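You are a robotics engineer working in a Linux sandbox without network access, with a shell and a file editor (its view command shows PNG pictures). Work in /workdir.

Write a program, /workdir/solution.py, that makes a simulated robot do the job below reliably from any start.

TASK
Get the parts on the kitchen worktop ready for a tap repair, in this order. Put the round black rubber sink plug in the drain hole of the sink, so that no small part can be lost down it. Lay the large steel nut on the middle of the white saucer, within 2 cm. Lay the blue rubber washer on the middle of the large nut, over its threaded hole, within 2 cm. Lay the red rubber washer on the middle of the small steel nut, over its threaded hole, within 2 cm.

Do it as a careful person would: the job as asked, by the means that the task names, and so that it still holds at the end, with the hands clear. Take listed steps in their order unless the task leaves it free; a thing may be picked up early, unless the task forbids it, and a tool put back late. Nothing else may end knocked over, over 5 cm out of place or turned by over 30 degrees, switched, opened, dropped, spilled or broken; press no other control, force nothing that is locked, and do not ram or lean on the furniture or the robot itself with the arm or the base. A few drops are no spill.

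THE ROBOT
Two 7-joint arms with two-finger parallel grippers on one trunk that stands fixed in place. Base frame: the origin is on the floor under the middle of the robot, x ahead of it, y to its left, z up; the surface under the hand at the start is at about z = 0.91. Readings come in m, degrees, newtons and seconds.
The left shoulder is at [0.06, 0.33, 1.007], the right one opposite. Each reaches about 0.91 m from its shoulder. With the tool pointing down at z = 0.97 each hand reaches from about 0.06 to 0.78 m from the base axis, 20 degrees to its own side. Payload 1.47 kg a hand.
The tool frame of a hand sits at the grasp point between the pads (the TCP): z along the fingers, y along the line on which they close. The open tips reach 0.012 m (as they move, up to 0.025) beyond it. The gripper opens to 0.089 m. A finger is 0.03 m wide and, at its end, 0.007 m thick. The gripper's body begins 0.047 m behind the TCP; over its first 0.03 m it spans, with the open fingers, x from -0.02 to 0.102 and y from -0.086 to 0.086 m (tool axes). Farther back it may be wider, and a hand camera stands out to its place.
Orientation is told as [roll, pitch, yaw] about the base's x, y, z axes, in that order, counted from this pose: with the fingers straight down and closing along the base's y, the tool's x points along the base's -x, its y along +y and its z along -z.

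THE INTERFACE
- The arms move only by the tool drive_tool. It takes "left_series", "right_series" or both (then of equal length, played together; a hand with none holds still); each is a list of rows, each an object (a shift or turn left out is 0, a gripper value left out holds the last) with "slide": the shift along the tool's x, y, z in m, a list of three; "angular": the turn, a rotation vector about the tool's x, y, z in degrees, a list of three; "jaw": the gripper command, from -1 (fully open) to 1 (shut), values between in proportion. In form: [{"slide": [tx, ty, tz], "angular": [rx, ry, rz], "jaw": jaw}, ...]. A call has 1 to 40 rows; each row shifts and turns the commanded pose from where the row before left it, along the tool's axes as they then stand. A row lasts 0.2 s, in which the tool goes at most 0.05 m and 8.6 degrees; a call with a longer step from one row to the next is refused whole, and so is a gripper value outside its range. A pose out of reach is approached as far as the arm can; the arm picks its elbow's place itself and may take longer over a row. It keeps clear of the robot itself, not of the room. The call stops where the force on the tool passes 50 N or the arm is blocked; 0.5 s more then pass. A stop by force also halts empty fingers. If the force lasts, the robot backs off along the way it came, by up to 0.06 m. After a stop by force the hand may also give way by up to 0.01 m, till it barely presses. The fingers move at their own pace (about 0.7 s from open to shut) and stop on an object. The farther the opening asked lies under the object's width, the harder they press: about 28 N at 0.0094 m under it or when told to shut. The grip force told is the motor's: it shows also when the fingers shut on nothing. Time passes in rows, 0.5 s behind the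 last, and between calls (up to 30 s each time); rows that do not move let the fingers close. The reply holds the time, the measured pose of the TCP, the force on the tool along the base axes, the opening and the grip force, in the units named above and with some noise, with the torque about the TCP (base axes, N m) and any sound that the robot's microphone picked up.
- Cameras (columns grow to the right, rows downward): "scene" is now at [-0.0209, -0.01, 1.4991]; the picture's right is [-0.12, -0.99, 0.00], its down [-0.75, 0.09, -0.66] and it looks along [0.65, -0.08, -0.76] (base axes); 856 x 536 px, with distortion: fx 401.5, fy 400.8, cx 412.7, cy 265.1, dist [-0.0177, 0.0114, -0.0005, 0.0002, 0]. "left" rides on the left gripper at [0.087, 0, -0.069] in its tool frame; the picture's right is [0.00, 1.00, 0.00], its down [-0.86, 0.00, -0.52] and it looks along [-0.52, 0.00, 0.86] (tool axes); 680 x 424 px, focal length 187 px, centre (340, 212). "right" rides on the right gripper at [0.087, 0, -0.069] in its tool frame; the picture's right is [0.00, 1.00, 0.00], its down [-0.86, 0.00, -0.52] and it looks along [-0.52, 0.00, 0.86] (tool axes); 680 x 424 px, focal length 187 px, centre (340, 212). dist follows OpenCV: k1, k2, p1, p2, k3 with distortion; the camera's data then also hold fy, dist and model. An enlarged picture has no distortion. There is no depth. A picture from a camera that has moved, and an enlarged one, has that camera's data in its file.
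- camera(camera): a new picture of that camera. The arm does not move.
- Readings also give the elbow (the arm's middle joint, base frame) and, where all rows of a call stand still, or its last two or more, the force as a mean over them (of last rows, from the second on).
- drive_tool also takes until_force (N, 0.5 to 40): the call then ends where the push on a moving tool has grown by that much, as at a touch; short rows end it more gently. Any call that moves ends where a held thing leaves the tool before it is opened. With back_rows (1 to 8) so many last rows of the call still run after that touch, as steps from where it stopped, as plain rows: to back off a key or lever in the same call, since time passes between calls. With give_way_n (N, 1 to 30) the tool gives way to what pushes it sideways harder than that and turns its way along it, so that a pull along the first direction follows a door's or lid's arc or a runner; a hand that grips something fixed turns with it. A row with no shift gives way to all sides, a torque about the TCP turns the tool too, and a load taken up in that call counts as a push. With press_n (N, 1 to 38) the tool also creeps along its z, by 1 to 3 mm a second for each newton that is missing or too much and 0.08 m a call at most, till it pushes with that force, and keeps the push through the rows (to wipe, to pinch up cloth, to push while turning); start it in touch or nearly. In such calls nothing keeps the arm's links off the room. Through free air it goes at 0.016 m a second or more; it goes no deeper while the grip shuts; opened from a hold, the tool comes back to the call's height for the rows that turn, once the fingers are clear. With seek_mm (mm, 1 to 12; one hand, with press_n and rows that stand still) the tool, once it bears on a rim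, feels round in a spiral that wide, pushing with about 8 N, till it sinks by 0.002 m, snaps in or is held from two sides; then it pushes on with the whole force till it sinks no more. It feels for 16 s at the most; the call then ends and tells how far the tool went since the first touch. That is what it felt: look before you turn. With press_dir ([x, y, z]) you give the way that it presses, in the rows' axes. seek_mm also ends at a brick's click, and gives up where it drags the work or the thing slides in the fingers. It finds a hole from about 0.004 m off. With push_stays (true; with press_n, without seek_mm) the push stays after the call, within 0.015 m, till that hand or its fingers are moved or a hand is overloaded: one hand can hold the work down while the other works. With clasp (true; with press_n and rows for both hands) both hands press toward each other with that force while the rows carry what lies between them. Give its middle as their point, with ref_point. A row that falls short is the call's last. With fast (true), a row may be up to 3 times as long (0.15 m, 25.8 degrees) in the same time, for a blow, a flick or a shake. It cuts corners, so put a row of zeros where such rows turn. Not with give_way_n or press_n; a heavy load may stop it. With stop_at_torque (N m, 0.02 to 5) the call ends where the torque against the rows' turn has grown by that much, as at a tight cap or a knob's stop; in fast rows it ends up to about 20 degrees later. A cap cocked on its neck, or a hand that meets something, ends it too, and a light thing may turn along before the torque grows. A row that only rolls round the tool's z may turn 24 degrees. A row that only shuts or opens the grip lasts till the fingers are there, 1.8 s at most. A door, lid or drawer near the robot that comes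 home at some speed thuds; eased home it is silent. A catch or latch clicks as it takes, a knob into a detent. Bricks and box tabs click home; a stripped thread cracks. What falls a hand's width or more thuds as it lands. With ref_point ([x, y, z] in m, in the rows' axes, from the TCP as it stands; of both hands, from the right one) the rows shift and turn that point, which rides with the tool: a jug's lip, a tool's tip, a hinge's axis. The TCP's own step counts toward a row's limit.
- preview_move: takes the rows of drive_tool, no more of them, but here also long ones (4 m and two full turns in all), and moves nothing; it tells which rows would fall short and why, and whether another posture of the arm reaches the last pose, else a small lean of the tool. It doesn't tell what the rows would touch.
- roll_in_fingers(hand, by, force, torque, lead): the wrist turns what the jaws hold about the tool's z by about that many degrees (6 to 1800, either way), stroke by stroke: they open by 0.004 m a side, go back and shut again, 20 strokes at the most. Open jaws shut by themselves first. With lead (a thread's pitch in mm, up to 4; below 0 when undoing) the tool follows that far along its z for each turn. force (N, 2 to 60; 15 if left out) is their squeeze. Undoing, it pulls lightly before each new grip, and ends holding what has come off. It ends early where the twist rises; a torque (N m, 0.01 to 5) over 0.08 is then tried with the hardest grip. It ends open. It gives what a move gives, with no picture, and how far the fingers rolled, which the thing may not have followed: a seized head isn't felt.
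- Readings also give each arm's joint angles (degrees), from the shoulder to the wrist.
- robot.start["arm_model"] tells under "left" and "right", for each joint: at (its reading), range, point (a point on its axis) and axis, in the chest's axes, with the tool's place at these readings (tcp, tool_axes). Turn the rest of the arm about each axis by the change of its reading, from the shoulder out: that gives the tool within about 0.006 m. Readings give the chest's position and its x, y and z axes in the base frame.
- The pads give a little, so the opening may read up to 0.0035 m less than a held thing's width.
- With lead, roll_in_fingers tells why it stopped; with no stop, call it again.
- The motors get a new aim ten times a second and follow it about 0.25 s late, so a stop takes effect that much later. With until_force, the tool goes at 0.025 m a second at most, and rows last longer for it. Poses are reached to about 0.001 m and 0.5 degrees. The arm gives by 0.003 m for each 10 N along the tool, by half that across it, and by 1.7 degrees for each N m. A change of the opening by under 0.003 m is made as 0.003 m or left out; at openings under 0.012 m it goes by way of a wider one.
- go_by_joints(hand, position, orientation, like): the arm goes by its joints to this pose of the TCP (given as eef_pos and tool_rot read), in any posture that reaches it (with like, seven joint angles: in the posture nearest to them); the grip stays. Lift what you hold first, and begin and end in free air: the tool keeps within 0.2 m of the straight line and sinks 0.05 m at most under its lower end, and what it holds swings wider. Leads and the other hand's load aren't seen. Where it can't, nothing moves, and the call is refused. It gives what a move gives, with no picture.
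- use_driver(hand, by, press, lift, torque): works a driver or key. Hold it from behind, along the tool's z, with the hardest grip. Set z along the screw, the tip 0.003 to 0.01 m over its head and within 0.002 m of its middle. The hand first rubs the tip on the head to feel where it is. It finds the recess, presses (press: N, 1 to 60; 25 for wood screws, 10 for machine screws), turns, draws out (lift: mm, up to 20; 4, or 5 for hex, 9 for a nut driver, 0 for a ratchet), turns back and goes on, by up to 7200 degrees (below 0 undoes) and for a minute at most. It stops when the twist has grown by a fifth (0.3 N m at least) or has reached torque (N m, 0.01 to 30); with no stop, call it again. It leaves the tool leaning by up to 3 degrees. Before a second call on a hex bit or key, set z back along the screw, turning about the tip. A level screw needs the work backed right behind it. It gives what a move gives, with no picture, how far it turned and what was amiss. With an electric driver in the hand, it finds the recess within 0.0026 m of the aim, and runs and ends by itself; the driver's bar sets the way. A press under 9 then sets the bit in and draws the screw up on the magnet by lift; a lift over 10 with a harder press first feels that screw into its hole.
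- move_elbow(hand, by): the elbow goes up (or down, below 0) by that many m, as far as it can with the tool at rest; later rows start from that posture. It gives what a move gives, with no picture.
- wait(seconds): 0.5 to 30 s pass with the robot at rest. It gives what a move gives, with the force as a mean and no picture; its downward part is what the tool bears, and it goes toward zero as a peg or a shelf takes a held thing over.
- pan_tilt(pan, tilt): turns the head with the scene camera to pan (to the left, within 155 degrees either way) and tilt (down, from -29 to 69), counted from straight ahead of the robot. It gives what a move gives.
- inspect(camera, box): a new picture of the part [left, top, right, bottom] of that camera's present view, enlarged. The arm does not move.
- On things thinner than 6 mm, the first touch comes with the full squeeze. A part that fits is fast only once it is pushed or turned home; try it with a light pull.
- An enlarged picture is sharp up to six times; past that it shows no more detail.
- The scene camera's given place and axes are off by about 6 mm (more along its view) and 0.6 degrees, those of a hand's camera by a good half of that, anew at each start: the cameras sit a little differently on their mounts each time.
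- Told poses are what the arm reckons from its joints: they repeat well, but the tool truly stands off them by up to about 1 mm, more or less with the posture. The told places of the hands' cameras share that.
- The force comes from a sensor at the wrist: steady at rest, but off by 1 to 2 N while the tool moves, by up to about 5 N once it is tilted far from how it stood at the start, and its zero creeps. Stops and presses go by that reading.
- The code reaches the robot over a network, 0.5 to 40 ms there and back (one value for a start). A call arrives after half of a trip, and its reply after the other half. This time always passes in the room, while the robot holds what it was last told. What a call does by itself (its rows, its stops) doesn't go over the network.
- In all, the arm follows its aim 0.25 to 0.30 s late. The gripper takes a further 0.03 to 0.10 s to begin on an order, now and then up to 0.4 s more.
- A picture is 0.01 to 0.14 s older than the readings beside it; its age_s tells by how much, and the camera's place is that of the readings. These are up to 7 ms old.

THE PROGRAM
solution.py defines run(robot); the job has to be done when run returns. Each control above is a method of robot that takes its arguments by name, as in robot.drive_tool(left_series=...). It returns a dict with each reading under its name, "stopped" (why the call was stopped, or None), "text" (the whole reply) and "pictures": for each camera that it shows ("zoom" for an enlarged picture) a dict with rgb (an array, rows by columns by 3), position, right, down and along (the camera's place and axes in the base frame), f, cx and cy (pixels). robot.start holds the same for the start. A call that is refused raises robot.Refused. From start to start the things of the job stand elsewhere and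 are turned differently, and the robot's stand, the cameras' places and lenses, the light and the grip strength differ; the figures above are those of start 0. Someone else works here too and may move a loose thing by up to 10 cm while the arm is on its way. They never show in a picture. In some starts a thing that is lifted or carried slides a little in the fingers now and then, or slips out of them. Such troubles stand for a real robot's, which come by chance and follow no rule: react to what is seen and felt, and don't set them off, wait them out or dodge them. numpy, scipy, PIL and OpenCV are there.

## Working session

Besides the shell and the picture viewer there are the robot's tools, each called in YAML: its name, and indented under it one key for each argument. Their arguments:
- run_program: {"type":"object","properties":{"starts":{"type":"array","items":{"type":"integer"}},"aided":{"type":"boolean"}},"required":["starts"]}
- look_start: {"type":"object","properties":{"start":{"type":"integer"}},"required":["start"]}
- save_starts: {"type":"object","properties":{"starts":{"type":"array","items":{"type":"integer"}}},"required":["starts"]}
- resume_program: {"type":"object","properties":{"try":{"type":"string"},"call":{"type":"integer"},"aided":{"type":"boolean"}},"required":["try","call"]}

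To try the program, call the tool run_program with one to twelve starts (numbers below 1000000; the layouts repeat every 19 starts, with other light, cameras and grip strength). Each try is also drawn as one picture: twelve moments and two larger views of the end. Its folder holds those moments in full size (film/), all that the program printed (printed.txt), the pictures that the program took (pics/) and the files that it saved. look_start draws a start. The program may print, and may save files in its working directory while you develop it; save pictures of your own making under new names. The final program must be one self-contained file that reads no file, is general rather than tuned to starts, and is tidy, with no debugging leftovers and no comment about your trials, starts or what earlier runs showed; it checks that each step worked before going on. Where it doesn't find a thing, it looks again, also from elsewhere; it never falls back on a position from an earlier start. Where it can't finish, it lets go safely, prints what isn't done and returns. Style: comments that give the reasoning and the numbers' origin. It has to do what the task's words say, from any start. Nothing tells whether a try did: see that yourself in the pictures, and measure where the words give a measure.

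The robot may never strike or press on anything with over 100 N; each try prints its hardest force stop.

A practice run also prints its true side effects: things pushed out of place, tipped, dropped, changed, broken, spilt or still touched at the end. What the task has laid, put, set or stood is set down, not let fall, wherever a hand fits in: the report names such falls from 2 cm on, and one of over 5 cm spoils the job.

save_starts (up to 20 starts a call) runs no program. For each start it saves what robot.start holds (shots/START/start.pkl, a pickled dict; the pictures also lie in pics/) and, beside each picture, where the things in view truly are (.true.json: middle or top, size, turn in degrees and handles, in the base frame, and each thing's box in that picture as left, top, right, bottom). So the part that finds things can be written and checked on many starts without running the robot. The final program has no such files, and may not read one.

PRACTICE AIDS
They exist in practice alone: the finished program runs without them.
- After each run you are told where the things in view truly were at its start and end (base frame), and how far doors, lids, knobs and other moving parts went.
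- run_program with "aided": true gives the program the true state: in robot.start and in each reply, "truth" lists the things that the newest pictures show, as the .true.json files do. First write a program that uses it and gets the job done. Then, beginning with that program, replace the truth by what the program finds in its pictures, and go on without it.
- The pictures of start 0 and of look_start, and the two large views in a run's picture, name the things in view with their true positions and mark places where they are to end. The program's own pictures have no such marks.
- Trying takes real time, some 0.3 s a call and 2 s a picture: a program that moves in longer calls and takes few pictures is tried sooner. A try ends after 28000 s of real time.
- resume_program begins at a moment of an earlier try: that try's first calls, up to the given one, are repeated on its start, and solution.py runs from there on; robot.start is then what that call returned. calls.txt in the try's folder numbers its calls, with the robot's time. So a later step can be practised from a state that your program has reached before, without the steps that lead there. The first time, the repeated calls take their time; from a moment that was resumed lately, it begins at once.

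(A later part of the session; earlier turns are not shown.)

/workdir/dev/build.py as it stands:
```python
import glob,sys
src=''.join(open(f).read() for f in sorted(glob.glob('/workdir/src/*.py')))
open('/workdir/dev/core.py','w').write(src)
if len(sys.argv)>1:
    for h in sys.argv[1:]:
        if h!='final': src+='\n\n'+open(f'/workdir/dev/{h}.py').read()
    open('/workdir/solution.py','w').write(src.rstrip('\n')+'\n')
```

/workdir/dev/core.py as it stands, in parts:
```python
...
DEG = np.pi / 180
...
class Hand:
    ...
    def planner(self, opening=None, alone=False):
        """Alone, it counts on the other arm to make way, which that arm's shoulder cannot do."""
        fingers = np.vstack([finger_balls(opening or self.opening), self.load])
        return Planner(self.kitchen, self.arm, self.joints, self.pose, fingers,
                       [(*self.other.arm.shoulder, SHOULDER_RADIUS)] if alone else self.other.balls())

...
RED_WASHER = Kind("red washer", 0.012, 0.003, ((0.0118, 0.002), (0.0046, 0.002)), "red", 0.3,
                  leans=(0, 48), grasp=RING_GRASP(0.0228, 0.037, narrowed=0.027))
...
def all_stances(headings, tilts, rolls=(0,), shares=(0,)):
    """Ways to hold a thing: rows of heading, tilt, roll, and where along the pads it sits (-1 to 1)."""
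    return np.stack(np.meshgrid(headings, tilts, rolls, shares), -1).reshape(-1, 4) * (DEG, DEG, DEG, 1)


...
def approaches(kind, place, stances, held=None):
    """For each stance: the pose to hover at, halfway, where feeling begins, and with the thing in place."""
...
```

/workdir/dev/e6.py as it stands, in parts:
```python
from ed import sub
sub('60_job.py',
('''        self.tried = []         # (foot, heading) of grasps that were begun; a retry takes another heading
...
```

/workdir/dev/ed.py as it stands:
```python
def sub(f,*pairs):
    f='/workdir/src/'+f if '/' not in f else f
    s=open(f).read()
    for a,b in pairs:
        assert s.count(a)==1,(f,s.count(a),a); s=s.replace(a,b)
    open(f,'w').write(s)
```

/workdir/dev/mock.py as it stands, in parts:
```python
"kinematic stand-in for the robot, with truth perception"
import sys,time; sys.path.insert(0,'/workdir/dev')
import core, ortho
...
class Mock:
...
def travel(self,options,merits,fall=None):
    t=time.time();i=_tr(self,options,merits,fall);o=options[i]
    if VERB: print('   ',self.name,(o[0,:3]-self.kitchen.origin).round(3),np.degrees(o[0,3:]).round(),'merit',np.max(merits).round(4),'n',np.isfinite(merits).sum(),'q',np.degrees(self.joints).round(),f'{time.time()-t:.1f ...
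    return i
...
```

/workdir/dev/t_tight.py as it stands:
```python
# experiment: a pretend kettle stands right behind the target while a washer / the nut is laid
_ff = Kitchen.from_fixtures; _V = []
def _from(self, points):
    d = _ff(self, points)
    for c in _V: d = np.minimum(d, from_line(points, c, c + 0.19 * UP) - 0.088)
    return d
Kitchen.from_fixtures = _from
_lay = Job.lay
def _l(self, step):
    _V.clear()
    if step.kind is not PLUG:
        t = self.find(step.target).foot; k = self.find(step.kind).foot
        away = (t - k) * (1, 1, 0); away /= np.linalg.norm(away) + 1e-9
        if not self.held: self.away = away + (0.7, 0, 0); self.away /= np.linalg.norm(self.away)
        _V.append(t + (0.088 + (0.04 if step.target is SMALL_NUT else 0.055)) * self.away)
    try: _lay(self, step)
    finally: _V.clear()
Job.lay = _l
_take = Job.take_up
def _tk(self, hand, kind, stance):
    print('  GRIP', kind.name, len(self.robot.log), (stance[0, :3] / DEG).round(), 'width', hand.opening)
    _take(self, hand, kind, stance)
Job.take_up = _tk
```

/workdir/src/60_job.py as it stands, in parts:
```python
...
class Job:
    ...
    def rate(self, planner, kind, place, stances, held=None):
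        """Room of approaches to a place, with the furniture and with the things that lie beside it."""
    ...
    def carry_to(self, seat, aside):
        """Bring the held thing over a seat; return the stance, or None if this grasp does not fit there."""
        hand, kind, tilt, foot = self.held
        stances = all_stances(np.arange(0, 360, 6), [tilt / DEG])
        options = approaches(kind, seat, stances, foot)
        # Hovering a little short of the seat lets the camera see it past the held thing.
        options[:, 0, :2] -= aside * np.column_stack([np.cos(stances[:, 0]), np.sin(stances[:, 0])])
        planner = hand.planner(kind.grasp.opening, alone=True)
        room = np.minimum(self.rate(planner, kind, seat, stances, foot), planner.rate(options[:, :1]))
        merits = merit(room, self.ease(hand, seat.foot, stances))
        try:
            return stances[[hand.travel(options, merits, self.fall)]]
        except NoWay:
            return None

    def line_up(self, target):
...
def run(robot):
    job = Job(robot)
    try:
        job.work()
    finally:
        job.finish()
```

```bash
cd /workdir/dev && cat > /tmp/tight.py <<'EOF'
import sys; sys.path.insert(0,'/workdir/dev')
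import mock; from mock import *
mock.VERB=False
exec(open('/workdir/dev/t_tight.py').read().replace('len(self.robot.log)','0').replace("print('  GRIP'","kind is RED_WASHER and print('  GRIP'"))
_c=Job.carry_to
def c(self,seat,aside):
    hand,kind,tilt,foot=self.held
    if aside and kind is RED_WASHER:
        st=all_stances(np.arange(0,360,6),[tilt/DEG]); p=hand.planner(kind.grasp.opening,alone=True); r=self.rate(p,kind,seat,st,foot)
        o=approaches(kind,seat,st,foot); o[:,0,:2]-=aside*np.column_stack([np.cos(st[:,0]),np.sin(st[:,0])])
        print('     room at seat %.4f, with the offset %.4f'%(r.max(),np.minimum(r,p.rate(o[:,:1])).max()))
    return _c(self,seat,aside)
Job.carry_to=c; core.ATTEMPTS=4
for i in map(int,sys.argv[1:]): run(Mock(i))
EOF
OMP_NUM_THREADS=1 python3 /tmp/tight.py 3 | tail -9
cat > /tmp/e4.py <<'EOF'
import sys; sys.path.insert(0,'/workdir/dev')
from ed import sub
sub('60_job.py',
('''            return stances[[hand.travel(options, merits, self.fall)]]
        except NoWay:
            return None
''','''            return stances[[hand.travel(options, merits, self.fall)]]
        except NoWay:
            return self.carry_to(seat, 0) if aside else None
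'''),
("# Hovering a little short of the seat lets the camera see it past the held thing.","# Hovering a little short of the seat, if there is room, lets the camera see it past the held thing."))
EOF
python3 /tmp/e4.py && cd .. && python3 dev/build.py final && cd dev && echo AFTER && OMP_NUM_THREADS=1 python3 /tmp/tight.py 3 9 | grep -v -E 'plug|saucer|blue'
```

```text
  GRIP red washer 0 [300.   0.   0.] width 0.0228
     room at seat -0.0096, with the offset -0.0098
  GRIP red washer 0 [345. -24.   0.] width 0.0228
     room at seat 0.0147, with the offset 0.0074
  GRIP red washer 0 [345. -24.   0.] width 0.0228
     room at seat 0.0147, with the offset 0.0074
  GRIP red washer 0 [345. -24.   0.] width 0.0228
     room at seat 0.0147, with the offset 0.0074
Not done: the red washer is not on the small nut.
AFTER
  GRIP red washer 0 [300.   0.   0.] width 0.0228
     room at seat -0.0096, with the offset -0.0098
  GRIP red washer 0 [345. -24.   0.] width 0.0228
     room at seat 0.0147, with the offset 0.0074
The red washer is on the small nut, 0.000 m from its middle.
  GRIP red washer 0 [315.   0.   0.] width 0.0228
     room at seat -0.0097, with the offset -0.0098
  GRIP red washer 0 [345. -24.   0.] width 0.0228
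     room at seat 0.0147, with the offset 0.0074
The red washer is on the small nut, 0.000 m from its middle.
```

```bash
cd /workdir; python3 dev/build.py log check verb t_tight
```

```text
(no output)
```

run_program:
  starts: [303,199]
  aided: true

```text
start 303: the program ran to its end; ended at 428 s after 262 calls; force stops 0; side effects: none; picture: runs/055_start303/film.png
truly, at the start (base frame, m): sink plug middle [0.711, 0.64, 0.925], turned 126.0 degrees; sink outlet top [0.525, 0.945, 0.767], turned -90.0 degrees; m sixteen nut middle [0.369, 0.414, 0.916], turned 80.0 degrees; saucer middle [0.553, 0.377, 0.919], turned 63.0 degrees; trap washer middle [0.443, 0.339, 0.911], turned 31.0 degrees; hose washer middle [0.469, 0.097, 0.911], turned 93.0 degrees; m ten nut middle [0.54, 0.106, 0.914], turned 86.0 degrees; kettle lid middle [0.661, -0.039, 1.136], turned to -0.0 degrees (shut 0.0, open 82.0); key tag middle [0.412, 0.19, 0.911], turned 0.0 degrees; kettle switch middle [0.58, -0.107, 0.948], turned to 0.0 degrees (shut 0.0, open 14.0); kettle middle [0.666, -0.064, 1.03], turned -78.0 degrees; kettle base middle [0.66, -0.035, 0.921], turned -78.0 degrees; cutlery drawer middle [0.448, -0.14, 0.797], slid to 0.0 (shut 0.0, open 0.42); dishwasher start key middle [0.248, 0.285, 0.815], slid to -0.0 (shut 0.0, open 0.003); tap lever middle [0.623, 0.626, 1.064], turned to -0.0 degrees (shut 0.0, open 28.0)
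truly, at the end (base frame, m): sink outlet top [0.525, 0.945, 0.767], turned -90.0 degrees; m sixteen nut middle [0.554, 0.378, 0.921], turned -124.0 degrees; saucer middle [0.554, 0.377, 0.919], turned 65.0 degrees; trap washer middle [0.554, 0.377, 0.929], turned 57.0 degrees; hose washer middle [0.539, 0.104, 0.919], turned 26.0 degrees; m ten nut middle [0.54, 0.106, 0.914], turned 86.0 degrees; dishwasher start key middle [0.248, 0.285, 0.815], slid to -0.0 (shut 0.0, open 0.003); cutlery drawer middle [0.448, -0.14, 0.797], slid to 0.0 (shut 0.0, open 0.42); key tag middle [0.412, 0.19, 0.911], turned 0.0 degrees; kettle switch middle [0.58, -0.107, 0.948], turned to 0.0 degrees (shut 0.0, open 14.0); tap lever middle [0.623, 0.626, 1.064], turned to -0.0 degrees (shut 0.0, open 28.0); dish cloth middle [0.608, 0.705, 0.997], its own corners [[0.633, 0.67, 0.944], [0.598, 0.756, 0.957], [0.579, 0.751, 0.958], [0.611, 0.664, 0.945]], 20% lying open
truly, parts that move: kettle lid turns from 0 (shut) to 82 (open) degrees: -0 at the start, -0 to -0 on the way, -0 at the end; kettle switch turns from 0 (shut) to 14 (open) degrees: 0 at the start, 0 to 0 on the way, 0 at the end; cutlery drawer slides from 0 (shut) to 420 (open) mm: 0 at the start, 0 to 0 on the way, 0 at the end; dishwasher start key slides from 0 (shut) to 3 (open) mm: -0 at the start, -0 to -0 on the way, -0 at the end; tap lever turns from 0 (shut) to 28 (open) degrees: -0 at the start, -0 to -0 on the way, -0 at the end; dishwasher rinse key slides from 0 (shut) to 3 (open) mm: -0 at the start, -0 to -0 on the way, -0 at the end; dishwasher door turns from 0 (shut) to 89 (open) degrees: 0 at the start, 0 to 0 on the way, 0 at the end; portion drawer slides from 0 (shut) to 420 (open) mm: 0 at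 the start, 0 to 0 on the way, 0 at the end
  GRIP sink plug 56 [20.  9. 25.] width 0.0181
  GRIP sink plug 76 [45. 15.  0.] width 0.0148
The sink plug is on the drain, 0.002 m from its middle.
  GRIP large nut 103 [50.  0.  0.] width 0.0289
  GRIP large nut 122 [317. -30.   0.] width 0.0289
The large nut is on the saucer, 0.001 m from its middle.
  GRIP blue washer 148 [30.  0.  0.] width 0.0344
  GRIP blue washer 168 [  0. -24.   0.] width 0.0348
Setback: it slipped out of the fingers.
Setback: the fingers missed the blue washer.
  GRIP blue washer 203 [210. -32.   0.] width 0.0348
Setback: it slipped out of the fingers.
  GRIP blue washer 219 [  0. -24.   0.] width 0.0352
The blue washer is on the large nut, 0.001 m from its middle.
  GRIP red washer 245 [300.   0.   0.] width 0.0237
The red washer is on the small nut, 0.002 m from its middle.
cpu 87 wall 378

start 199: the program ran to its end; ended at 319 s after 214 calls; force stops 0; side effects: none; picture: runs/055_start199/film.png
truly, at the start (base frame, m): sink plug middle [0.559, -0.168, 0.925], turned -106.0 degrees; sink outlet top [0.525, 0.295, 0.767], turned -90.0 degrees; m sixteen nut middle [0.255, -0.561, 0.916], turned -64.0 degrees; saucer middle [0.305, -0.3, 0.919], turned -179.0 degrees; trap washer middle [0.273, -0.387, 0.911], turned -84.0 degrees; hose washer middle [0.294, -0.674, 0.911], turned -159.0 degrees; m ten nut middle [0.471, -0.625, 0.914], turned -111.0 degrees; key tag middle [0.32, -0.576, 0.911], turned 0.0 degrees; tap lever middle [0.623, -0.024, 1.064], turned to -0.0 degrees (shut 0.0, open 28.0); dish cloth middle [0.608, 0.055, 0.997], its own corners [[0.633, 0.02, 0.944], [0.598, 0.106, 0.957], [0.579, 0.101, 0.958], [0.611, 0.014, 0.945]], 20% lying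 open; kettle lid middle [0.661, -0.689, 1.136], turned to -0.0 degrees (shut 0.0, open 82.0); kettle switch middle [0.58, -0.757, 0.948], turned to 0.0 degrees (shut 0.0, open 14.0); dishwasher start key middle [0.248, -0.365, 0.815], slid to -0.0 (shut 0.0, open 0.003); kettle middle [0.666, -0.714, 1.03], turned -78.0 degrees; kettle base middle [0.66, -0.685, 0.921], turned -78.0 degrees; cutlery drawer middle [0.448, -0.79, 0.797], slid to 0.0 (shut 0.0, open 0.42)
truly, at the end (base frame, m): sink plug middle [0.524, 0.295, 0.78], turned -76.0 degrees; sink outlet top [0.525, 0.295, 0.767], turned -90.0 degrees; m sixteen nut middle [0.305, -0.3, 0.921], turned -107.0 degrees; saucer middle [0.305, -0.3, 0.919], turned -179.0 degrees; trap washer middle [0.305, -0.299, 0.929], turned 151.0 degrees; hose washer middle [0.471, -0.624, 0.919], turned -67.0 degrees; m ten nut middle [0.471, -0.625, 0.914], turned -111.0 degrees; key tag middle [0.32, -0.576, 0.911], turned 0.0 degrees; dishwasher start key middle [0.248, -0.365, 0.815], slid to -0.0 (shut 0.0, open 0.003); sponge middle [0.582, 0.55, 0.926]; dishwasher rinse key middle [0.248, -0.276, 0.835], slid to -0.0 (shut 0.0, open 0.003); dishwasher quick key middle [0.248, -0.238, 0.835], slid to -0.0 (shut 0.0, open 0.003); washing-up liquid bottle middle [0.715, 0.55, 1.04], turned -48.0 degrees; cutlery drawer middle [0.448, -0.79, 0.797], slid to 0.0 (shut 0.0, open 0.42); kettle switch middle [0.58, -0.757, 0.948], turned to 0.0 degrees (shut 0.0, open 14.0)
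truly, parts that move: tap lever turns from 0 (shut) to 28 (open) degrees: -0 at the start, -0 to -0 on the way, -0 at the end; kettle lid turns from 0 (shut) to 82 (open) degrees: -0 at the start, -0 to -0 on the way, -0 at the end; kettle switch turns from 0 (shut) to 14 (open) degrees: 0 at the start, 0 to 0 on the way, 0 at the end; dishwasher start key slides from 0 (shut) to 3 (open) mm: -0 at the start, -0 to -0 on the way, -0 at the end; cutlery drawer slides from 0 (shut) to 420 (open) mm: 0 at the start, 0 to 0 on the way, 0 at the end; soap pump slides from 0 (shut) to 13 (open) mm: -0 at the start, -0 to -0 on the way, -0 at the end; dishwasher power key slides from 0 (shut) to 3 (open) mm: -0 at the start, -0 to -0 on the way, -0 at the end; portion drawer slides from 0 (shut) to 420 (open) mm: 0 at the start, 0 to 0 on the way, 0 at the end
  GRIP sink plug 27 [318.   8.  -0.] width 0.0147
The sink plug is on the drain, 0.001 m from its middle.
  GRIP large nut 59 [327.   0.   0.] width 0.0288
  GRIP large nut 78 [-26. -20.   0.] width 0.0288
The large nut is on the saucer, 0.002 m from its middle.
  GRIP blue washer 105 [45.  0.  0.] width 0.0359
  GRIP blue washer 125 [345. -24.   0.] width 0.0349
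The blue washer is on the large nut, 0.001 m from its middle.
  GRIP red washer 175 [315.   0.   0.] width 0.0231
  GRIP red washer 197 [345. -24.   0.] width 0.0235
The red washer is on the small nut, 0.001 m from its middle.
cpu 56 wall 286
```

```bash
cd /workdir; python3 dev/build.py final && cp solution.py /tmp/solution_ctx11b.py && rm -rf /tmp/src_ctx11 && cp -r src /tmp/src_ctx11 && awk 'length>110' solution.py | wc -l && diff /tmp/solution_ctx11.py solution.py; cd dev; (OMP_NUM_THREADS=1 timeout 400 python3 stress.py 0 28 > /tmp/s1.txt 2>&1 & OMP_NUM_THREADS=1 timeout 400 python3 stress.py 28 57 > /tmp/s2.txt 2>&1; wait); cat /tmp/s1.txt /tmp/s2.txt | wc -l; cat /tmp/s1.txt /tmp/s2.txt | grep -v '\[\] $'
```

```text
0
335a336
> DETOUR = np.array([0.08, 0.08, 0.05, 0.5, 0.25, 0.08])      # how far a corner usually lies off the line
391a393,398
>     def step_out(self):
>         """The end of the short step that gains most room, and loses none on the way."""
>         ends = RANDOM.normal(self.pose, 0.5 * DETOUR, (200, 6))
>         room = self.room(*self.arm.follow(self.joints, np.linspace(self.pose, ends, 16, axis=1)))
>         return ends[(room[:, -1] + 100 * room.min(1)).argmax()]
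> 
395,396c402,403
<         Corners are drawn at random round a first guess, and drawn again round the best of them.
<         The guesses are the straight line and, out of a tight place, the way that led into it.
---
>         Corners are drawn at random round a first guess, and drawn again round the best of them. The
>         guesses are the straight line and, out of a tight place, the way that led into it or a step out.
425a433,434
>         if room[0] < LEAST_ROOM:
>             guesses.append((np.vstack([self.pose, np.linspace(self.step_out(), goal, 4)]), [[0], [1], [1]]))
428c437
<             scatter[1:-1] = spread * np.array([0.08, 0.08, 0.05, 0.5, 0.25, 0.08])
---
>             scatter[1:-1] = spread * DETOUR
1049c1058
<     (-0.13, -0.65), (-0.13, -0.92), (0.07, -0.37), (0.2, -0.25), (0.14, -0.68),
---
>     (-0.13, -0.65), (-0.13, -0.92), (0.07, -0.37), (0.2, -0.25), (0.14, -0.76),
1073a1083
>         self.relayed = set()    # kinds that were set aside, as their grasp did not fit at the seat
1306a1317,1318
>             if kind in self.relayed:            # for the second one, room at the seat is worth any tilt
>                 cost -= 4 * np.maximum(later, 0)
1496c1508
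<         # Hovering a little short of the seat lets the camera see it past the held thing.
---
>         # Hovering a little short of the seat, if there is room, lets the camera see it past the held thing.
1504c1516
<             return None
---
>             return self.carry_to(seat, 0) if aside else None
1593a1606
>             self.relayed.add(kind)
57
```

run_program:
  starts: [306,307,308,309,310,311,312,313,314,315,322,341]

```text
start 306: the program ran to its end; ended at 275 s after 203 calls; force stops 0; side effects: saucer was pushed out of place; picture: runs/056_start306/film.png
truly, at the start (base frame, m): sink plug middle [0.714, 0.096, 0.925], turned -53.0 degrees; sink outlet top [0.525, 0.345, 0.767], turned -90.0 degrees; m sixteen nut middle [0.373, -0.243, 0.916], turned 148.0 degrees; saucer middle [0.47, -0.392, 0.919], turned 152.0 degrees; trap washer middle [0.351, -0.359, 0.911], turned -56.0 degrees; hose washer middle [0.264, -0.225, 0.911], turned -105.0 degrees; m ten nut middle [0.441, -0.261, 0.914], turned 135.0 degrees; key tag middle [0.357, -0.41, 0.911], turned 0.0 degrees; sponge middle [0.582, 0.6, 0.926]; bottle cap middle [0.715, 0.6, 1.165], turned -48.0 degrees; washing-up liquid bottle middle [0.715, 0.6, 1.04], turned -48.0 degrees; dishwasher start key middle [0.248, -0.315, 0.815], slid to -0.0 (shut 0.0, open 0.003); soap pump middle [0.791, 0.555, 1.125], slid to -0.0 (shut 0.0, open 0.013); hand soap bottle middle [0.798, 0.574, 1.001], turned -20.0 degrees; tap lever middle [0.623, 0.026, 1.064], turned to -0.0 degrees (shut 0.0, open 28.0); tea towel middle [0.021, 0.615, 1.019], its own corners [[0.029, 0.648, 0.643], [0.017, 0.59, 0.647], [-0.019, 0.6, 1.242], [0.023, 0.649, 1.228]], 4% lying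 open
truly, at the end (base frame, m): sink plug middle [0.524, 0.344, 0.78], turned 9.0 degrees; sink outlet top [0.525, 0.345, 0.767], turned -90.0 degrees; m sixteen nut middle [0.445, -0.338, 0.921], turned -155.0 degrees; saucer middle [0.446, -0.339, 0.919], turned 157.0 degrees; trap washer middle [0.442, -0.337, 0.929], turned -44.0 degrees; hose washer middle [0.442, -0.259, 0.919], turned -28.0 degrees; m ten nut middle [0.441, -0.261, 0.914], turned 135.0 degrees; key tag middle [0.357, -0.41, 0.911], turned 0.0 degrees; dishwasher start key middle [0.248, -0.315, 0.815], slid to -0.0 (shut 0.0, open 0.003); sponge middle [0.582, 0.6, 0.926]; cutlery drawer middle [0.448, -0.74, 0.797], slid to 0.0 (shut 0.0, open 0.42); kettle switch middle [0.58, -0.707, 0.948], turned to 0.0 degrees (shut 0.0, open 14.0); washing-up liquid bottle middle [0.715, 0.6, 1.04], turned -48.0 degrees
truly, parts that move: dishwasher start key slides from 0 (shut) to 3 (open) mm: -0 at the start, -0 to -0 on the way, -0 at the end; soap pump slides from 0 (shut) to 13 (open) mm: -0 at the start, -0 to -0 on the way, -0 at the end; tap lever turns from 0 (shut) to 28 (open) degrees: -0 at the start, -0 to -0 on the way, -0 at the end; kettle switch turns from 0 (shut) to 14 (open) degrees: 0 at the start, 0 to 0 on the way, 0 at the end; kettle lid turns from 0 (shut) to 82 (open) degrees: -0 at the start, -0 to -0 on the way, -0 at the end; cutlery drawer slides from 0 (shut) to 420 (open) mm: 0 at the start, 0 to 0 on the way, 0 at the end; dishwasher rinse key slides from 0 (shut) to 3 (open) mm: -0 at the start, -0 to -0 on the way, -0 at the end; dishwasher quick key slides from 0 (shut) to 3 (open) mm: -0 at the start, -0 to -0 on the way, -0 at the end
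The sink plug is on the drain, 0.002 m from its middle.
Setback: it slipped out of the fingers.
Setback: the fingers missed the large nut.
The large nut is on the saucer, 0.002 m from its middle.
The blue washer is on the large nut, 0.002 m from its middle.
The red washer is on the small nut, 0.002 m from its middle.

start 307: the program ran to its end; ended at 218 s after 140 calls; force stops 0; side effects: none; picture: runs/056_start307/film.png
truly, at the start (base frame, m): sink plug middle [0.52, 0.051, 0.925], turned -70.0 degrees; sink outlet top [0.525, 0.345, 0.767], turned -90.0 degrees; m sixteen nut middle [0.383, -0.463, 0.916], turned -160.0 degrees; saucer middle [0.53, -0.358, 0.919], turned -29.0 degrees; trap washer middle [0.294, -0.384, 0.911], turned -60.0 degrees; hose washer middle [0.364, -0.522, 0.911], turned 147.0 degrees; m ten nut middle [0.452, -0.61, 0.914], turned 119.0 degrees; tap lever middle [0.623, 0.026, 1.064], turned to -0.0 degrees (shut 0.0, open 28.0); dish cloth middle [0.608, 0.105, 0.997], its own corners [[0.633, 0.07, 0.944], [0.598, 0.156, 0.957], [0.579, 0.151, 0.958], [0.611, 0.064, 0.945]], 20% lying open; key tag middle [0.32, -0.558, 0.911], turned 0.0 degrees; dishwasher start key middle [0.248, -0.315, 0.815], slid to -0.0 (shut 0.0, open 0.003); kettle middle [0.666, -0.664, 1.03], turned -78.0 degrees; kettle switch middle [0.58, -0.707, 0.948], turned to 0.0 degrees (shut 0.0, open 14.0); kettle base middle [0.66, -0.635, 0.921], turned -78.0 degrees; kettle cord middle [0.747, -0.266, 0.945]
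truly, at the end (base frame, m): sink plug middle [0.525, 0.345, 0.78], turned -8.0 degrees; sink outlet top [0.525, 0.345, 0.767], turned -90.0 degrees; m sixteen nut middle [0.53, -0.358, 0.921], turned -114.0 degrees; saucer middle [0.53, -0.358, 0.919], turned -28.0 degrees; trap washer middle [0.53, -0.358, 0.929], turned -50.0 degrees; hose washer middle [0.453, -0.61, 0.919], turned 130.0 degrees; key tag middle [0.32, -0.558, 0.911], turned 0.0 degrees; dishwasher start key middle [0.248, -0.315, 0.815], slid to -0.0 (shut 0.0, open 0.003); cutlery drawer middle [0.448, -0.74, 0.797], slid to 0.0 (shut 0.0, open 0.42); sponge middle [0.582, 0.6, 0.926]; kettle switch middle [0.58, -0.707, 0.948], turned to 0.0 degrees (shut 0.0, open 14.0); dishwasher eco key middle [0.248, -0.15, 0.835], slid to -0.0 (shut 0.0, open 0.003)
truly, parts that move: tap lever turns from 0 (shut) to 28 (open) degrees: -0 at the start, -0 to -0 on the way, -0 at the end; dishwasher start key slides from 0 (shut) to 3 (open) mm: -0 at the start, -0 to -0 on the way, -0 at the end; kettle switch turns from 0 (shut) to 14 (open) degrees: 0 at the start, 0 to 0 on the way, 0 at the end; cutlery drawer slides from 0 (shut) to 420 (open) mm: 0 at the start, 0 to 0 on the way, 0 at the end; portion drawer slides from 0 (shut) to 420 (open) mm: 0 at the start, 0 to 0 on the way, 0 at the end; dishwasher eco key slides from 0 (shut) to 3 (open) mm: -0 at the start, -0 to -0 on the way, -0 at the end
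The sink plug is on the drain, 0.001 m from its middle.
Setback: the fingers missed the large nut.
The large nut is on the saucer, 0.000 m from its middle.
The blue washer is on the large nut, 0.001 m from its middle.
The red washer is on the small nut, 0.001 m from its middle.

start 308: the program ran to its end; ended at 211 s after 122 calls; force stops 0; side effects: none; picture: runs/056_start308/film.png
truly, at the start (base frame, m): sink plug middle [0.707, 0.254, 0.925], turned 180.0 degrees; sink outlet top [0.525, 0.645, 0.767], turned -90.0 degrees; m sixteen nut middle [0.262, -0.026, 0.916], turned -92.0 degrees; saucer middle [0.524, -0.112, 0.919], turned 166.0 degrees; trap washer middle [0.526, 0.099, 0.911], turned -140.0 degrees; hose washer middle [0.26, 0.023, 0.911], turned 147.0 degrees; m ten nut middle [0.287, -0.171, 0.914], turned -23.0 degrees; tap lever middle [0.623, 0.326, 1.064], turned to -0.0 degrees (shut 0.0, open 28.0); key tag middle [0.32, -0.197, 0.911], turned 0.0 degrees; dish cloth middle [0.608, 0.405, 0.997], its own corners [[0.633, 0.37, 0.944], [0.598, 0.456, 0.957], [0.579, 0.451, 0.958], [0.611, 0.364, 0.945]], 20% lying open; dishwasher start key middle [0.248, -0.015, 0.815], slid to -0.0 (shut 0.0, open 0.003); kettle lid middle [0.661, -0.339, 1.136], turned to -0.0 degrees (shut 0.0, open 82.0); kettle cord middle [0.747, 0.034, 0.945]; kettle middle [0.666, -0.364, 1.03], turned -78.0 degrees; kettle switch middle [0.58, -0.407, 0.948], turned to 0.0 degrees (shut 0.0, open 14.0); kettle base middle [0.66, -0.335, 0.921], turned -78.0 degrees
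truly, at the end (base frame, m): sink plug middle [0.524, 0.644, 0.78], turned 171.0 degrees; sink outlet top [0.525, 0.645, 0.767], turned -90.0 degrees; m sixteen nut middle [0.524, -0.112, 0.921], turned -77.0 degrees; saucer middle [0.524, -0.112, 0.919], turned 166.0 degrees; trap washer middle [0.523, -0.111, 0.929], turned -151.0 degrees; hose washer middle [0.288, -0.172, 0.919], turned 129.0 degrees; m ten nut middle [0.287, -0.171, 0.914], turned -22.0 degrees; cutlery drawer middle [0.448, -0.44, 0.797], slid to 0.0 (shut 0.0, open 0.42); key tag middle [0.32, -0.197, 0.911], turned 0.0 degrees; kettle switch middle [0.58, -0.407, 0.948], turned to 0.0 degrees (shut 0.0, open 14.0); dish cloth middle [0.608, 0.405, 0.997], its own corners [[0.633, 0.37, 0.944], [0.598, 0.456, 0.957], [0.579, 0.451, 0.958], [0.611, 0.364, 0.945]], 20% lying open; portion drawer middle [0.443, -0.44, 0.673], slid to 0.0 (shut 0.0, open 0.42); tea towel middle [0.021, 0.915, 1.019], its own corners [[0.029, 0.948, 0.643], [0.017, 0.89, 0.647], [-0.019, 0.9, 1.242], [0.023, 0.949, 1.228]], 4% lying open; tap lever middle [0.623, 0.326, 1.064], turned to -0.0 degrees (shut 0.0, open 28.0)
truly, parts that move: tap lever turns from 0 (shut) to 28 (open) degrees: -0 at the start, -0 to -0 on the way, -0 at the end; dishwasher start key slides from 0 (shut) to 3 (open) mm: -0 at the start, -0 to -0 on the way, -0 at the end; kettle lid turns from 0 (shut) to 82 (open) degrees: -0 at the start, -0 to -0 on the way, -0 at the end; kettle switch turns from 0 (shut) to 14 (open) degrees: 0 at the start, 0 to 0 on the way, 0 at the end; cutlery drawer slides from 0 (shut) to 420 (open) mm: 0 at the start, 0 to 0 on the way, 0 at the end; portion drawer slides from 0 (shut) to 420 (open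) mm: 0 at the start, 0 to 0 on the way, 0 at the end; dishwasher eco key slides from 0 (shut) to 3 (open) mm: -0 at the start, -0 to -0 on the way, -0 at the end; dishwasher quick key slides from 0 (shut) to 3 (open) mm: -0 at the start, -0 to -0 on the way, -0 at the end
The sink plug is on the drain, 0.001 m from its middle.
The large nut is on the saucer, 0.001 m from its middle.
The blue washer is on the large nut, 0.001 m from its middle.
The red washer is on the small nut, 0.001 m from its middle.

start 309: the program ran to its end; ended at 248 s after 158 calls; force stops 0; side effects: none; picture: runs/056_start309/film.png
truly, at the start (base frame, m): sink plug middle [0.693, -0.082, 0.925], turned -66.0 degrees; sink outlet top [0.525, 0.345, 0.767], turned -90.0 degrees; m sixteen nut middle [0.298, -0.31, 0.916], turned 167.0 degrees; saucer middle [0.558, -0.339, 0.919], turned -119.0 degrees; trap washer middle [0.283, -0.432, 0.911], turned -11.0 degrees; hose washer middle [0.316, -0.501, 0.911], turned 100.0 degrees; m ten nut middle [0.412, -0.37, 0.914], turned -21.0 degrees; key tag middle [0.32, -0.447, 0.911], turned 0.0 degrees; kettle lid middle [0.661, -0.639, 1.136], turned to -0.0 degrees (shut 0.0, open 82.0); kettle middle [0.666, -0.664, 1.03], turned -78.0 degrees; kettle switch middle [0.58, -0.707, 0.948], turned to 0.0 degrees (shut 0.0, open 14.0); sponge middle [0.582, 0.6, 0.926]; kettle base middle [0.66, -0.635, 0.921], turned -78.0 degrees; tea towel middle [0.021, 0.615, 1.019], its own corners [[0.029, 0.648, 0.643], [0.017, 0.59, 0.647], [-0.019, 0.6, 1.242], [0.023, 0.649, 1.228]], 4% lying open; dish cloth middle [0.608, 0.105, 0.997], its own corners [[0.633, 0.07, 0.944], [0.598, 0.156, 0.957], [0.579, 0.151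, 0.958], [0.611, 0.064, 0.945]], 20% lying open; dishwasher start key middle [0.248, -0.315, 0.815], slid to -0.0 (shut 0.0, open 0.003)
truly, at the end (base frame, m): sink plug middle [0.524, 0.345, 0.78], turned -20.0 degrees; sink outlet top [0.525, 0.345, 0.767], turned -90.0 degrees; m sixteen nut middle [0.557, -0.339, 0.921], turned 151.0 degrees; saucer middle [0.558, -0.339, 0.919], turned -119.0 degrees; trap washer middle [0.557, -0.339, 0.929], turned -2.0 degrees; hose washer middle [0.413, -0.371, 0.919], turned 118.0 degrees; m ten nut middle [0.413, -0.37, 0.914], turned -21.0 degrees; key tag middle [0.32, -0.447, 0.911], turned 0.0 degrees; tea towel middle [0.021, 0.615, 1.019], its own corners [[0.029, 0.648, 0.643], [0.017, 0.59, 0.647], [-0.019, 0.6, 1.242], [0.023, 0.649, 1.228]], 4% lying open; dishwasher start key middle [0.248, -0.315, 0.815], slid to -0.0 (shut 0.0, open 0.003); cutlery drawer middle [0.448, -0.74, 0.797], slid to 0.0 (shut 0.0, open 0.42); sponge middle [0.582, 0.6, 0.926]; kettle switch middle [0.58, -0.707, 0.948], turned to 0.0 degrees (shut 0.0, open 14.0)
truly, parts that move: kettle lid turns from 0 (shut) to 82 (open) degrees: -0 at the start, -0 to -0 on the way, -0 at the end; kettle switch turns from 0 (shut) to 14 (open) degrees: 0 at the start, 0 to 0 on the way, 0 at the end; dishwasher start key slides from 0 (shut) to 3 (open) mm: -0 at the start, -0 to -0 on the way, -0 at the end; tap lever turns from 0 (shut) to 28 (open) degrees: -0 at the start, -0 to -0 on the way, -0 at the end; soap pump slides from 0 (shut) to 13 (open) mm: -0 at the start, -0 to -0 on the way, -0 at the end; cutlery drawer slides from 0 (shut) to 420 (open) mm: 0 at the start, 0 to 0 on the way, 0 at the end; dishwasher quick key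 slides from 0 (shut) to 3 (open) mm: -0 at the start, -0 to -0 on the way, -0 at the end; dishwasher door turns from 0 (shut) to 89 (open) degrees: 0 at the start, 0 to 0 on the way, 0 at the end
Setback: it slipped out of the fingers.
The sink plug is on the drain, 0.001 m from its middle.
Setback: it slipped out of the fingers.
The large nut is on the saucer, 0.001 m from its middle.
The blue washer is on the large nut, 0.000 m from its middle.
The red washer is on the small nut, 0.002 m from its middle.

start 310: the program ran to its end; ended at 230 s after 133 calls; force stops 0; side effects: none; picture: runs/056_start310/film.png
truly, at the start (base frame, m): sink plug middle [0.562, 0.084, 0.925], turned -64.0 degrees; sink outlet top [0.525, 0.345, 0.767], turned -90.0 degrees; m sixteen nut middle [0.453, -0.371, 0.916], turned -59.0 degrees; saucer middle [0.547, -0.244, 0.919], turned -69.0 degrees; trap washer middle [0.307, -0.213, 0.911], turned -79.0 degrees; hose washer middle [0.434, -0.281, 0.911], turned 34.0 degrees; m ten nut middle [0.322, -0.381, 0.914], turned -119.0 degrees; key tag middle [0.354, -0.41, 0.911], turned 0.0 degrees; dishwasher start key middle [0.248, -0.315, 0.815], slid to -0.0 (shut 0.0, open 0.003); tap lever middle [0.623, 0.026, 1.064], turned to -0.0 degrees (shut 0.0, open 28.0); dish cloth middle [0.608, 0.105, 0.997], its own corners [[0.633, 0.07, 0.944], [0.598, 0.156, 0.957], [0.579, 0.151, 0.958], [0.611, 0.064, 0.945]], 20% lying open; kettle cord middle [0.747, -0.266, 0.945]
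truly, at the end (base frame, m): sink plug middle [0.528, 0.344, 0.78], turned -39.0 degrees; sink outlet top [0.525, 0.345, 0.767], turned -90.0 degrees; m sixteen nut middle [0.547, -0.243, 0.921], turned 28.0 degrees; saucer middle [0.547, -0.244, 0.919], turned -69.0 degrees; trap washer middle [0.547, -0.243, 0.929], turned -82.0 degrees; hose washer middle [0.322, -0.381, 0.919], turned 19.0 degrees; m ten nut middle [0.322, -0.381, 0.914], turned -119.0 degrees; key tag middle [0.354, -0.41, 0.911], turned 0.0 degrees; tea towel middle [0.021, 0.615, 1.019], its own corners [[0.029, 0.648, 0.643], [0.017, 0.59, 0.647], [-0.019, 0.6, 1.242], [0.023, 0.649, 1.228]], 4% lying open; dishwasher start key middle [0.248, -0.315, 0.815], slid to -0.0 (shut 0.0, open 0.003); cutlery drawer middle [0.448, -0.74, 0.797], slid to 0.0 (shut 0.0, open 0.42); sponge middle [0.582, 0.6, 0.926]; kettle switch middle [0.58, -0.707, 0.948], turned to 0.0 degrees (shut 0.0, open 14.0)
truly, parts that move: dishwasher start key slides from 0 (shut) to 3 (open) mm: -0 at the start, -0 to -0 on the way, -0 at the end; tap lever turns from 0 (shut) to 28 (open) degrees: -0 at the start, -0 to -0 on the way, -0 at the end; kettle switch turns from 0 (shut) to 14 (open) degrees: 0 at the start, 0 to 0 on the way, 0 at the end; cutlery drawer slides from 0 (shut) to 420 (open) mm: 0 at the start, 0 to 0 on the way, 0 at the end; kettle lid turns from 0 (shut) to 82 (open) degrees: -0 at the start, -0 to -0 on the way, -0 at the end; dishwasher door turns from 0 (shut) to 89 (open) degrees: 0 at the start, 0 to 0 on the way, 0 at the end
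The sink plug is on the drain, 0.002 m from its middle.
Setback: it slipped out of the fingers.
The large nut is on the saucer, 0.001 m from its middle.
The blue washer is on the large nut, 0.000 m from its middle.
The red washer is on the small nut, 0.001 m from its middle.

start 311: the program ran to its end; ended at 202 s after 119 calls; force stops 0; side effects: none; picture: runs/056_start311/film.png
truly, at the start (base frame, m): sink plug middle [0.73, -0.151, 0.925], turned -170.0 degrees; sink outlet top [0.575, 0.295, 0.767], turned -90.0 degrees; m sixteen nut middle [0.49, -0.422, 0.916], turned 166.0 degrees; saucer middle [0.517, -0.317, 0.919], turned -166.0 degrees; trap washer middle [0.316, -0.274, 0.911], turned -55.0 degrees; hose washer middle [0.437, -0.469, 0.911], turned -67.0 degrees; m ten nut middle [0.302, -0.471, 0.914], turned -31.0 degrees; key tag middle [0.37, -0.637, 0.911], turned 0.0 degrees; sponge middle [0.632, 0.55, 0.926]; dishwasher start key middle [0.298, -0.365, 0.815], slid to -0.0 (shut 0.0, open 0.003); washing-up liquid bottle middle [0.765, 0.55, 1.04], turned -48.0 degrees; dishwasher rinse key middle [0.298, -0.276, 0.835], slid to -0.0 (shut 0.0, open 0.003); kettle lid middle [0.711, -0.689, 1.136], turned to -0.0 degrees (shut 0.0, open 82.0); dishwasher quick key middle [0.298, -0.238, 0.835], slid to -0.0 (shut 0.0, open 0.003); soap pump middle [0.841, 0.505, 1.125], slid to -0.0 (shut 0.0, open 0.013); kettle middle [0.716, -0.714, 1.03], turned -78.0 degrees
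truly, at the end (base frame, m): sink plug middle [0.573, 0.295, 0.78], turned -123.0 degrees; sink outlet top [0.575, 0.295, 0.767], turned -90.0 degrees; m sixteen nut middle [0.516, -0.317, 0.921], turned 155.0 degrees; saucer middle [0.517, -0.317, 0.919], turned -166.0 degrees; trap washer middle [0.515, -0.317, 0.929], turned -65.0 degrees; hose washer middle [0.303, -0.471, 0.919], turned -75.0 degrees; m ten nut middle [0.302, -0.471, 0.914], turned -31.0 degrees; key tag middle [0.37, -0.637, 0.911], turned 0.0 degrees; dishwasher start key middle [0.298, -0.365, 0.815], slid to -0.0 (shut 0.0, open 0.003); dishwasher rinse key middle [0.298, -0.276, 0.835], slid to -0.0 (shut 0.0, open 0.003); dishwasher quick key middle [0.298, -0.238, 0.835], slid to -0.0 (shut 0.0, open 0.003); sponge middle [0.632, 0.55, 0.926]; dishwasher eco key middle [0.298, -0.2, 0.835], slid to -0.0 (shut 0.0, open 0.003); dishwasher power key middle [0.298, -0.157, 0.835], slid to -0.0 (shut 0.0, open 0.003); dish cloth middle [0.658, 0.055, 0.997], its own corners [[0.683, 0.02, 0.944], [0.648, 0.106, 0.957], [0.629, 0.101, 0.958], [0.661, 0.014, 0.945]], 20% lying open; cutlery drawer middle [0.498, -0.79, 0.797], slid to 0.0 (shut 0.0, open 0.42)
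truly, parts that move: dishwasher start key slides from 0 (shut) to 3 (open) mm: -0 at the start, -0 to -0 on the way, -0 at the end; dishwasher rinse key slides from 0 (shut) to 3 (open) mm: -0 at the start, -0 to -0 on the way, -0 at the end; kettle lid turns from 0 (shut) to 82 (open) degrees: -0 at the start, -0 to -0 on the way, -0 at the end; dishwasher quick key slides from 0 (shut) to 3 (open) mm: -0 at the start, -0 to -0 on the way, -0 at the end; soap pump slides from 0 (shut) to 13 (open) mm: -0 at the start, -0 to -0 on the way, -0 at the end; kettle switch turns from 0 (shut) to 14 (open) degrees: 0 at the start, 0 to 0 on the way, 0 at the end; dishwasher eco key slides from 0 (shut) to 3 (open) mm: -0 at the start, -0 to -0 on the way, -0 at the end; dishwasher power key slides from 0 (shut) to 3 (open) mm: -0 at the start, -0 to -0 on the way, -0 at the end
The sink plug is on the drain, 0.003 m from its middle.
The large nut is on the saucer, 0.001 m from its middle.
The blue washer is on the large nut, 0.001 m from its middle.
The red washer is on the small nut, 0.001 m from its middle.

start 312: the program ran to its end; ended at 222 s after 150 calls; force stops 0; side effects: none; picture: runs/056_start312/film.png
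truly, at the start (base frame, m): sink plug middle [0.733, 0.071, 0.925], turned 35.0 degrees; sink outlet top [0.525, 0.345, 0.767], turned -90.0 degrees; m sixteen nut middle [0.26, -0.281, 0.916], turned 24.0 degrees; saucer middle [0.532, -0.236, 0.919], turned -137.0 degrees; trap washer middle [0.369, -0.392, 0.911], turned 124.0 degrees; hose washer middle [0.285, -0.577, 0.911], turned 95.0 degrees; m ten nut middle [0.347, -0.339, 0.914], turned 57.0 degrees; key tag middle [0.32, -0.46, 0.911], turned 0.0 degrees; tap lever middle [0.623, 0.026, 1.064], turned to -0.0 degrees (shut 0.0, open 28.0); dish cloth middle [0.608, 0.105, 0.997], its own corners [[0.633, 0.07, 0.944], [0.598, 0.156, 0.957], [0.579, 0.151, 0.958], [0.611, 0.064, 0.945]], 20% lying open; dishwasher start key middle [0.248, -0.315, 0.815], slid to -0.0 (shut 0.0, open 0.003); kettle lid middle [0.661, -0.639, 1.136], turned to -0.0 degrees (shut 0.0, open 82.0)
truly, at the end (base frame, m): sink plug middle [0.526, 0.344, 0.78], turned 100.0 degrees; sink outlet top [0.525, 0.345, 0.767], turned -90.0 degrees; m sixteen nut middle [0.532, -0.236, 0.921], turned -5.0 degrees; saucer middle [0.532, -0.236, 0.919], turned -137.0 degrees; trap washer middle [0.532, -0.236, 0.929], turned 130.0 degrees; hose washer middle [0.349, -0.339, 0.919], turned 112.0 degrees; m ten nut middle [0.347, -0.339, 0.914], turned 57.0 degrees; key tag middle [0.32, -0.46, 0.911], turned 0.0 degrees; tea towel middle [0.021, 0.615, 1.019], its own corners [[0.029, 0.648, 0.643], [0.017, 0.59, 0.647], [-0.019, 0.6, 1.242], [0.023, 0.649, 1.228]], 4% lying open; dishwasher start key middle [0.248, -0.315, 0.815], slid to -0.0 (shut 0.0, open 0.003); cutlery drawer middle [0.448, -0.74, 0.797], slid to 0.0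 (shut 0.0, open 0.42); kettle switch middle [0.58, -0.707, 0.948], turned to 0.0 degrees (shut 0.0, open 14.0); sponge middle [0.582, 0.6, 0.926]
truly, parts that move: tap lever turns from 0 (shut) to 28 (open) degrees: -0 at the start, -0 to -0 on the way, -0 at the end; dishwasher start key slides from 0 (shut) to 3 (open) mm: -0 at the start, -0 to -0 on the way, -0 at the end; kettle lid turns from 0 (shut) to 82 (open) degrees: -0 at the start, -0 to -0 on the way, -0 at the end; kettle switch turns from 0 (shut) to 14 (open) degrees: 0 at the start, 0 to 0 on the way, 0 at the end; cutlery drawer slides from 0 (shut) to 420 (open) mm: 0 at the start, 0 to 0 on the way, 0 at the end; dishwasher eco key slides from 0 (shut) to 3 (open) mm: -0 at the start, -0 to -0 on the way, -0 at the end; soap pump slides from 0 (shut) to 13 (open) mm: -0 at the start, -0 to -0 on the way, -0 at the end; dishwasher door turns from 0 (shut) to 89 (open) degrees: 0 at the start, 0 to 0 on the way, 0 at the end
The sink plug is on the drain, 0.001 m from its middle.
The large nut is on the saucer, 0.001 m from its middle.
The blue washer is on the large nut, 0.001 m from its middle.
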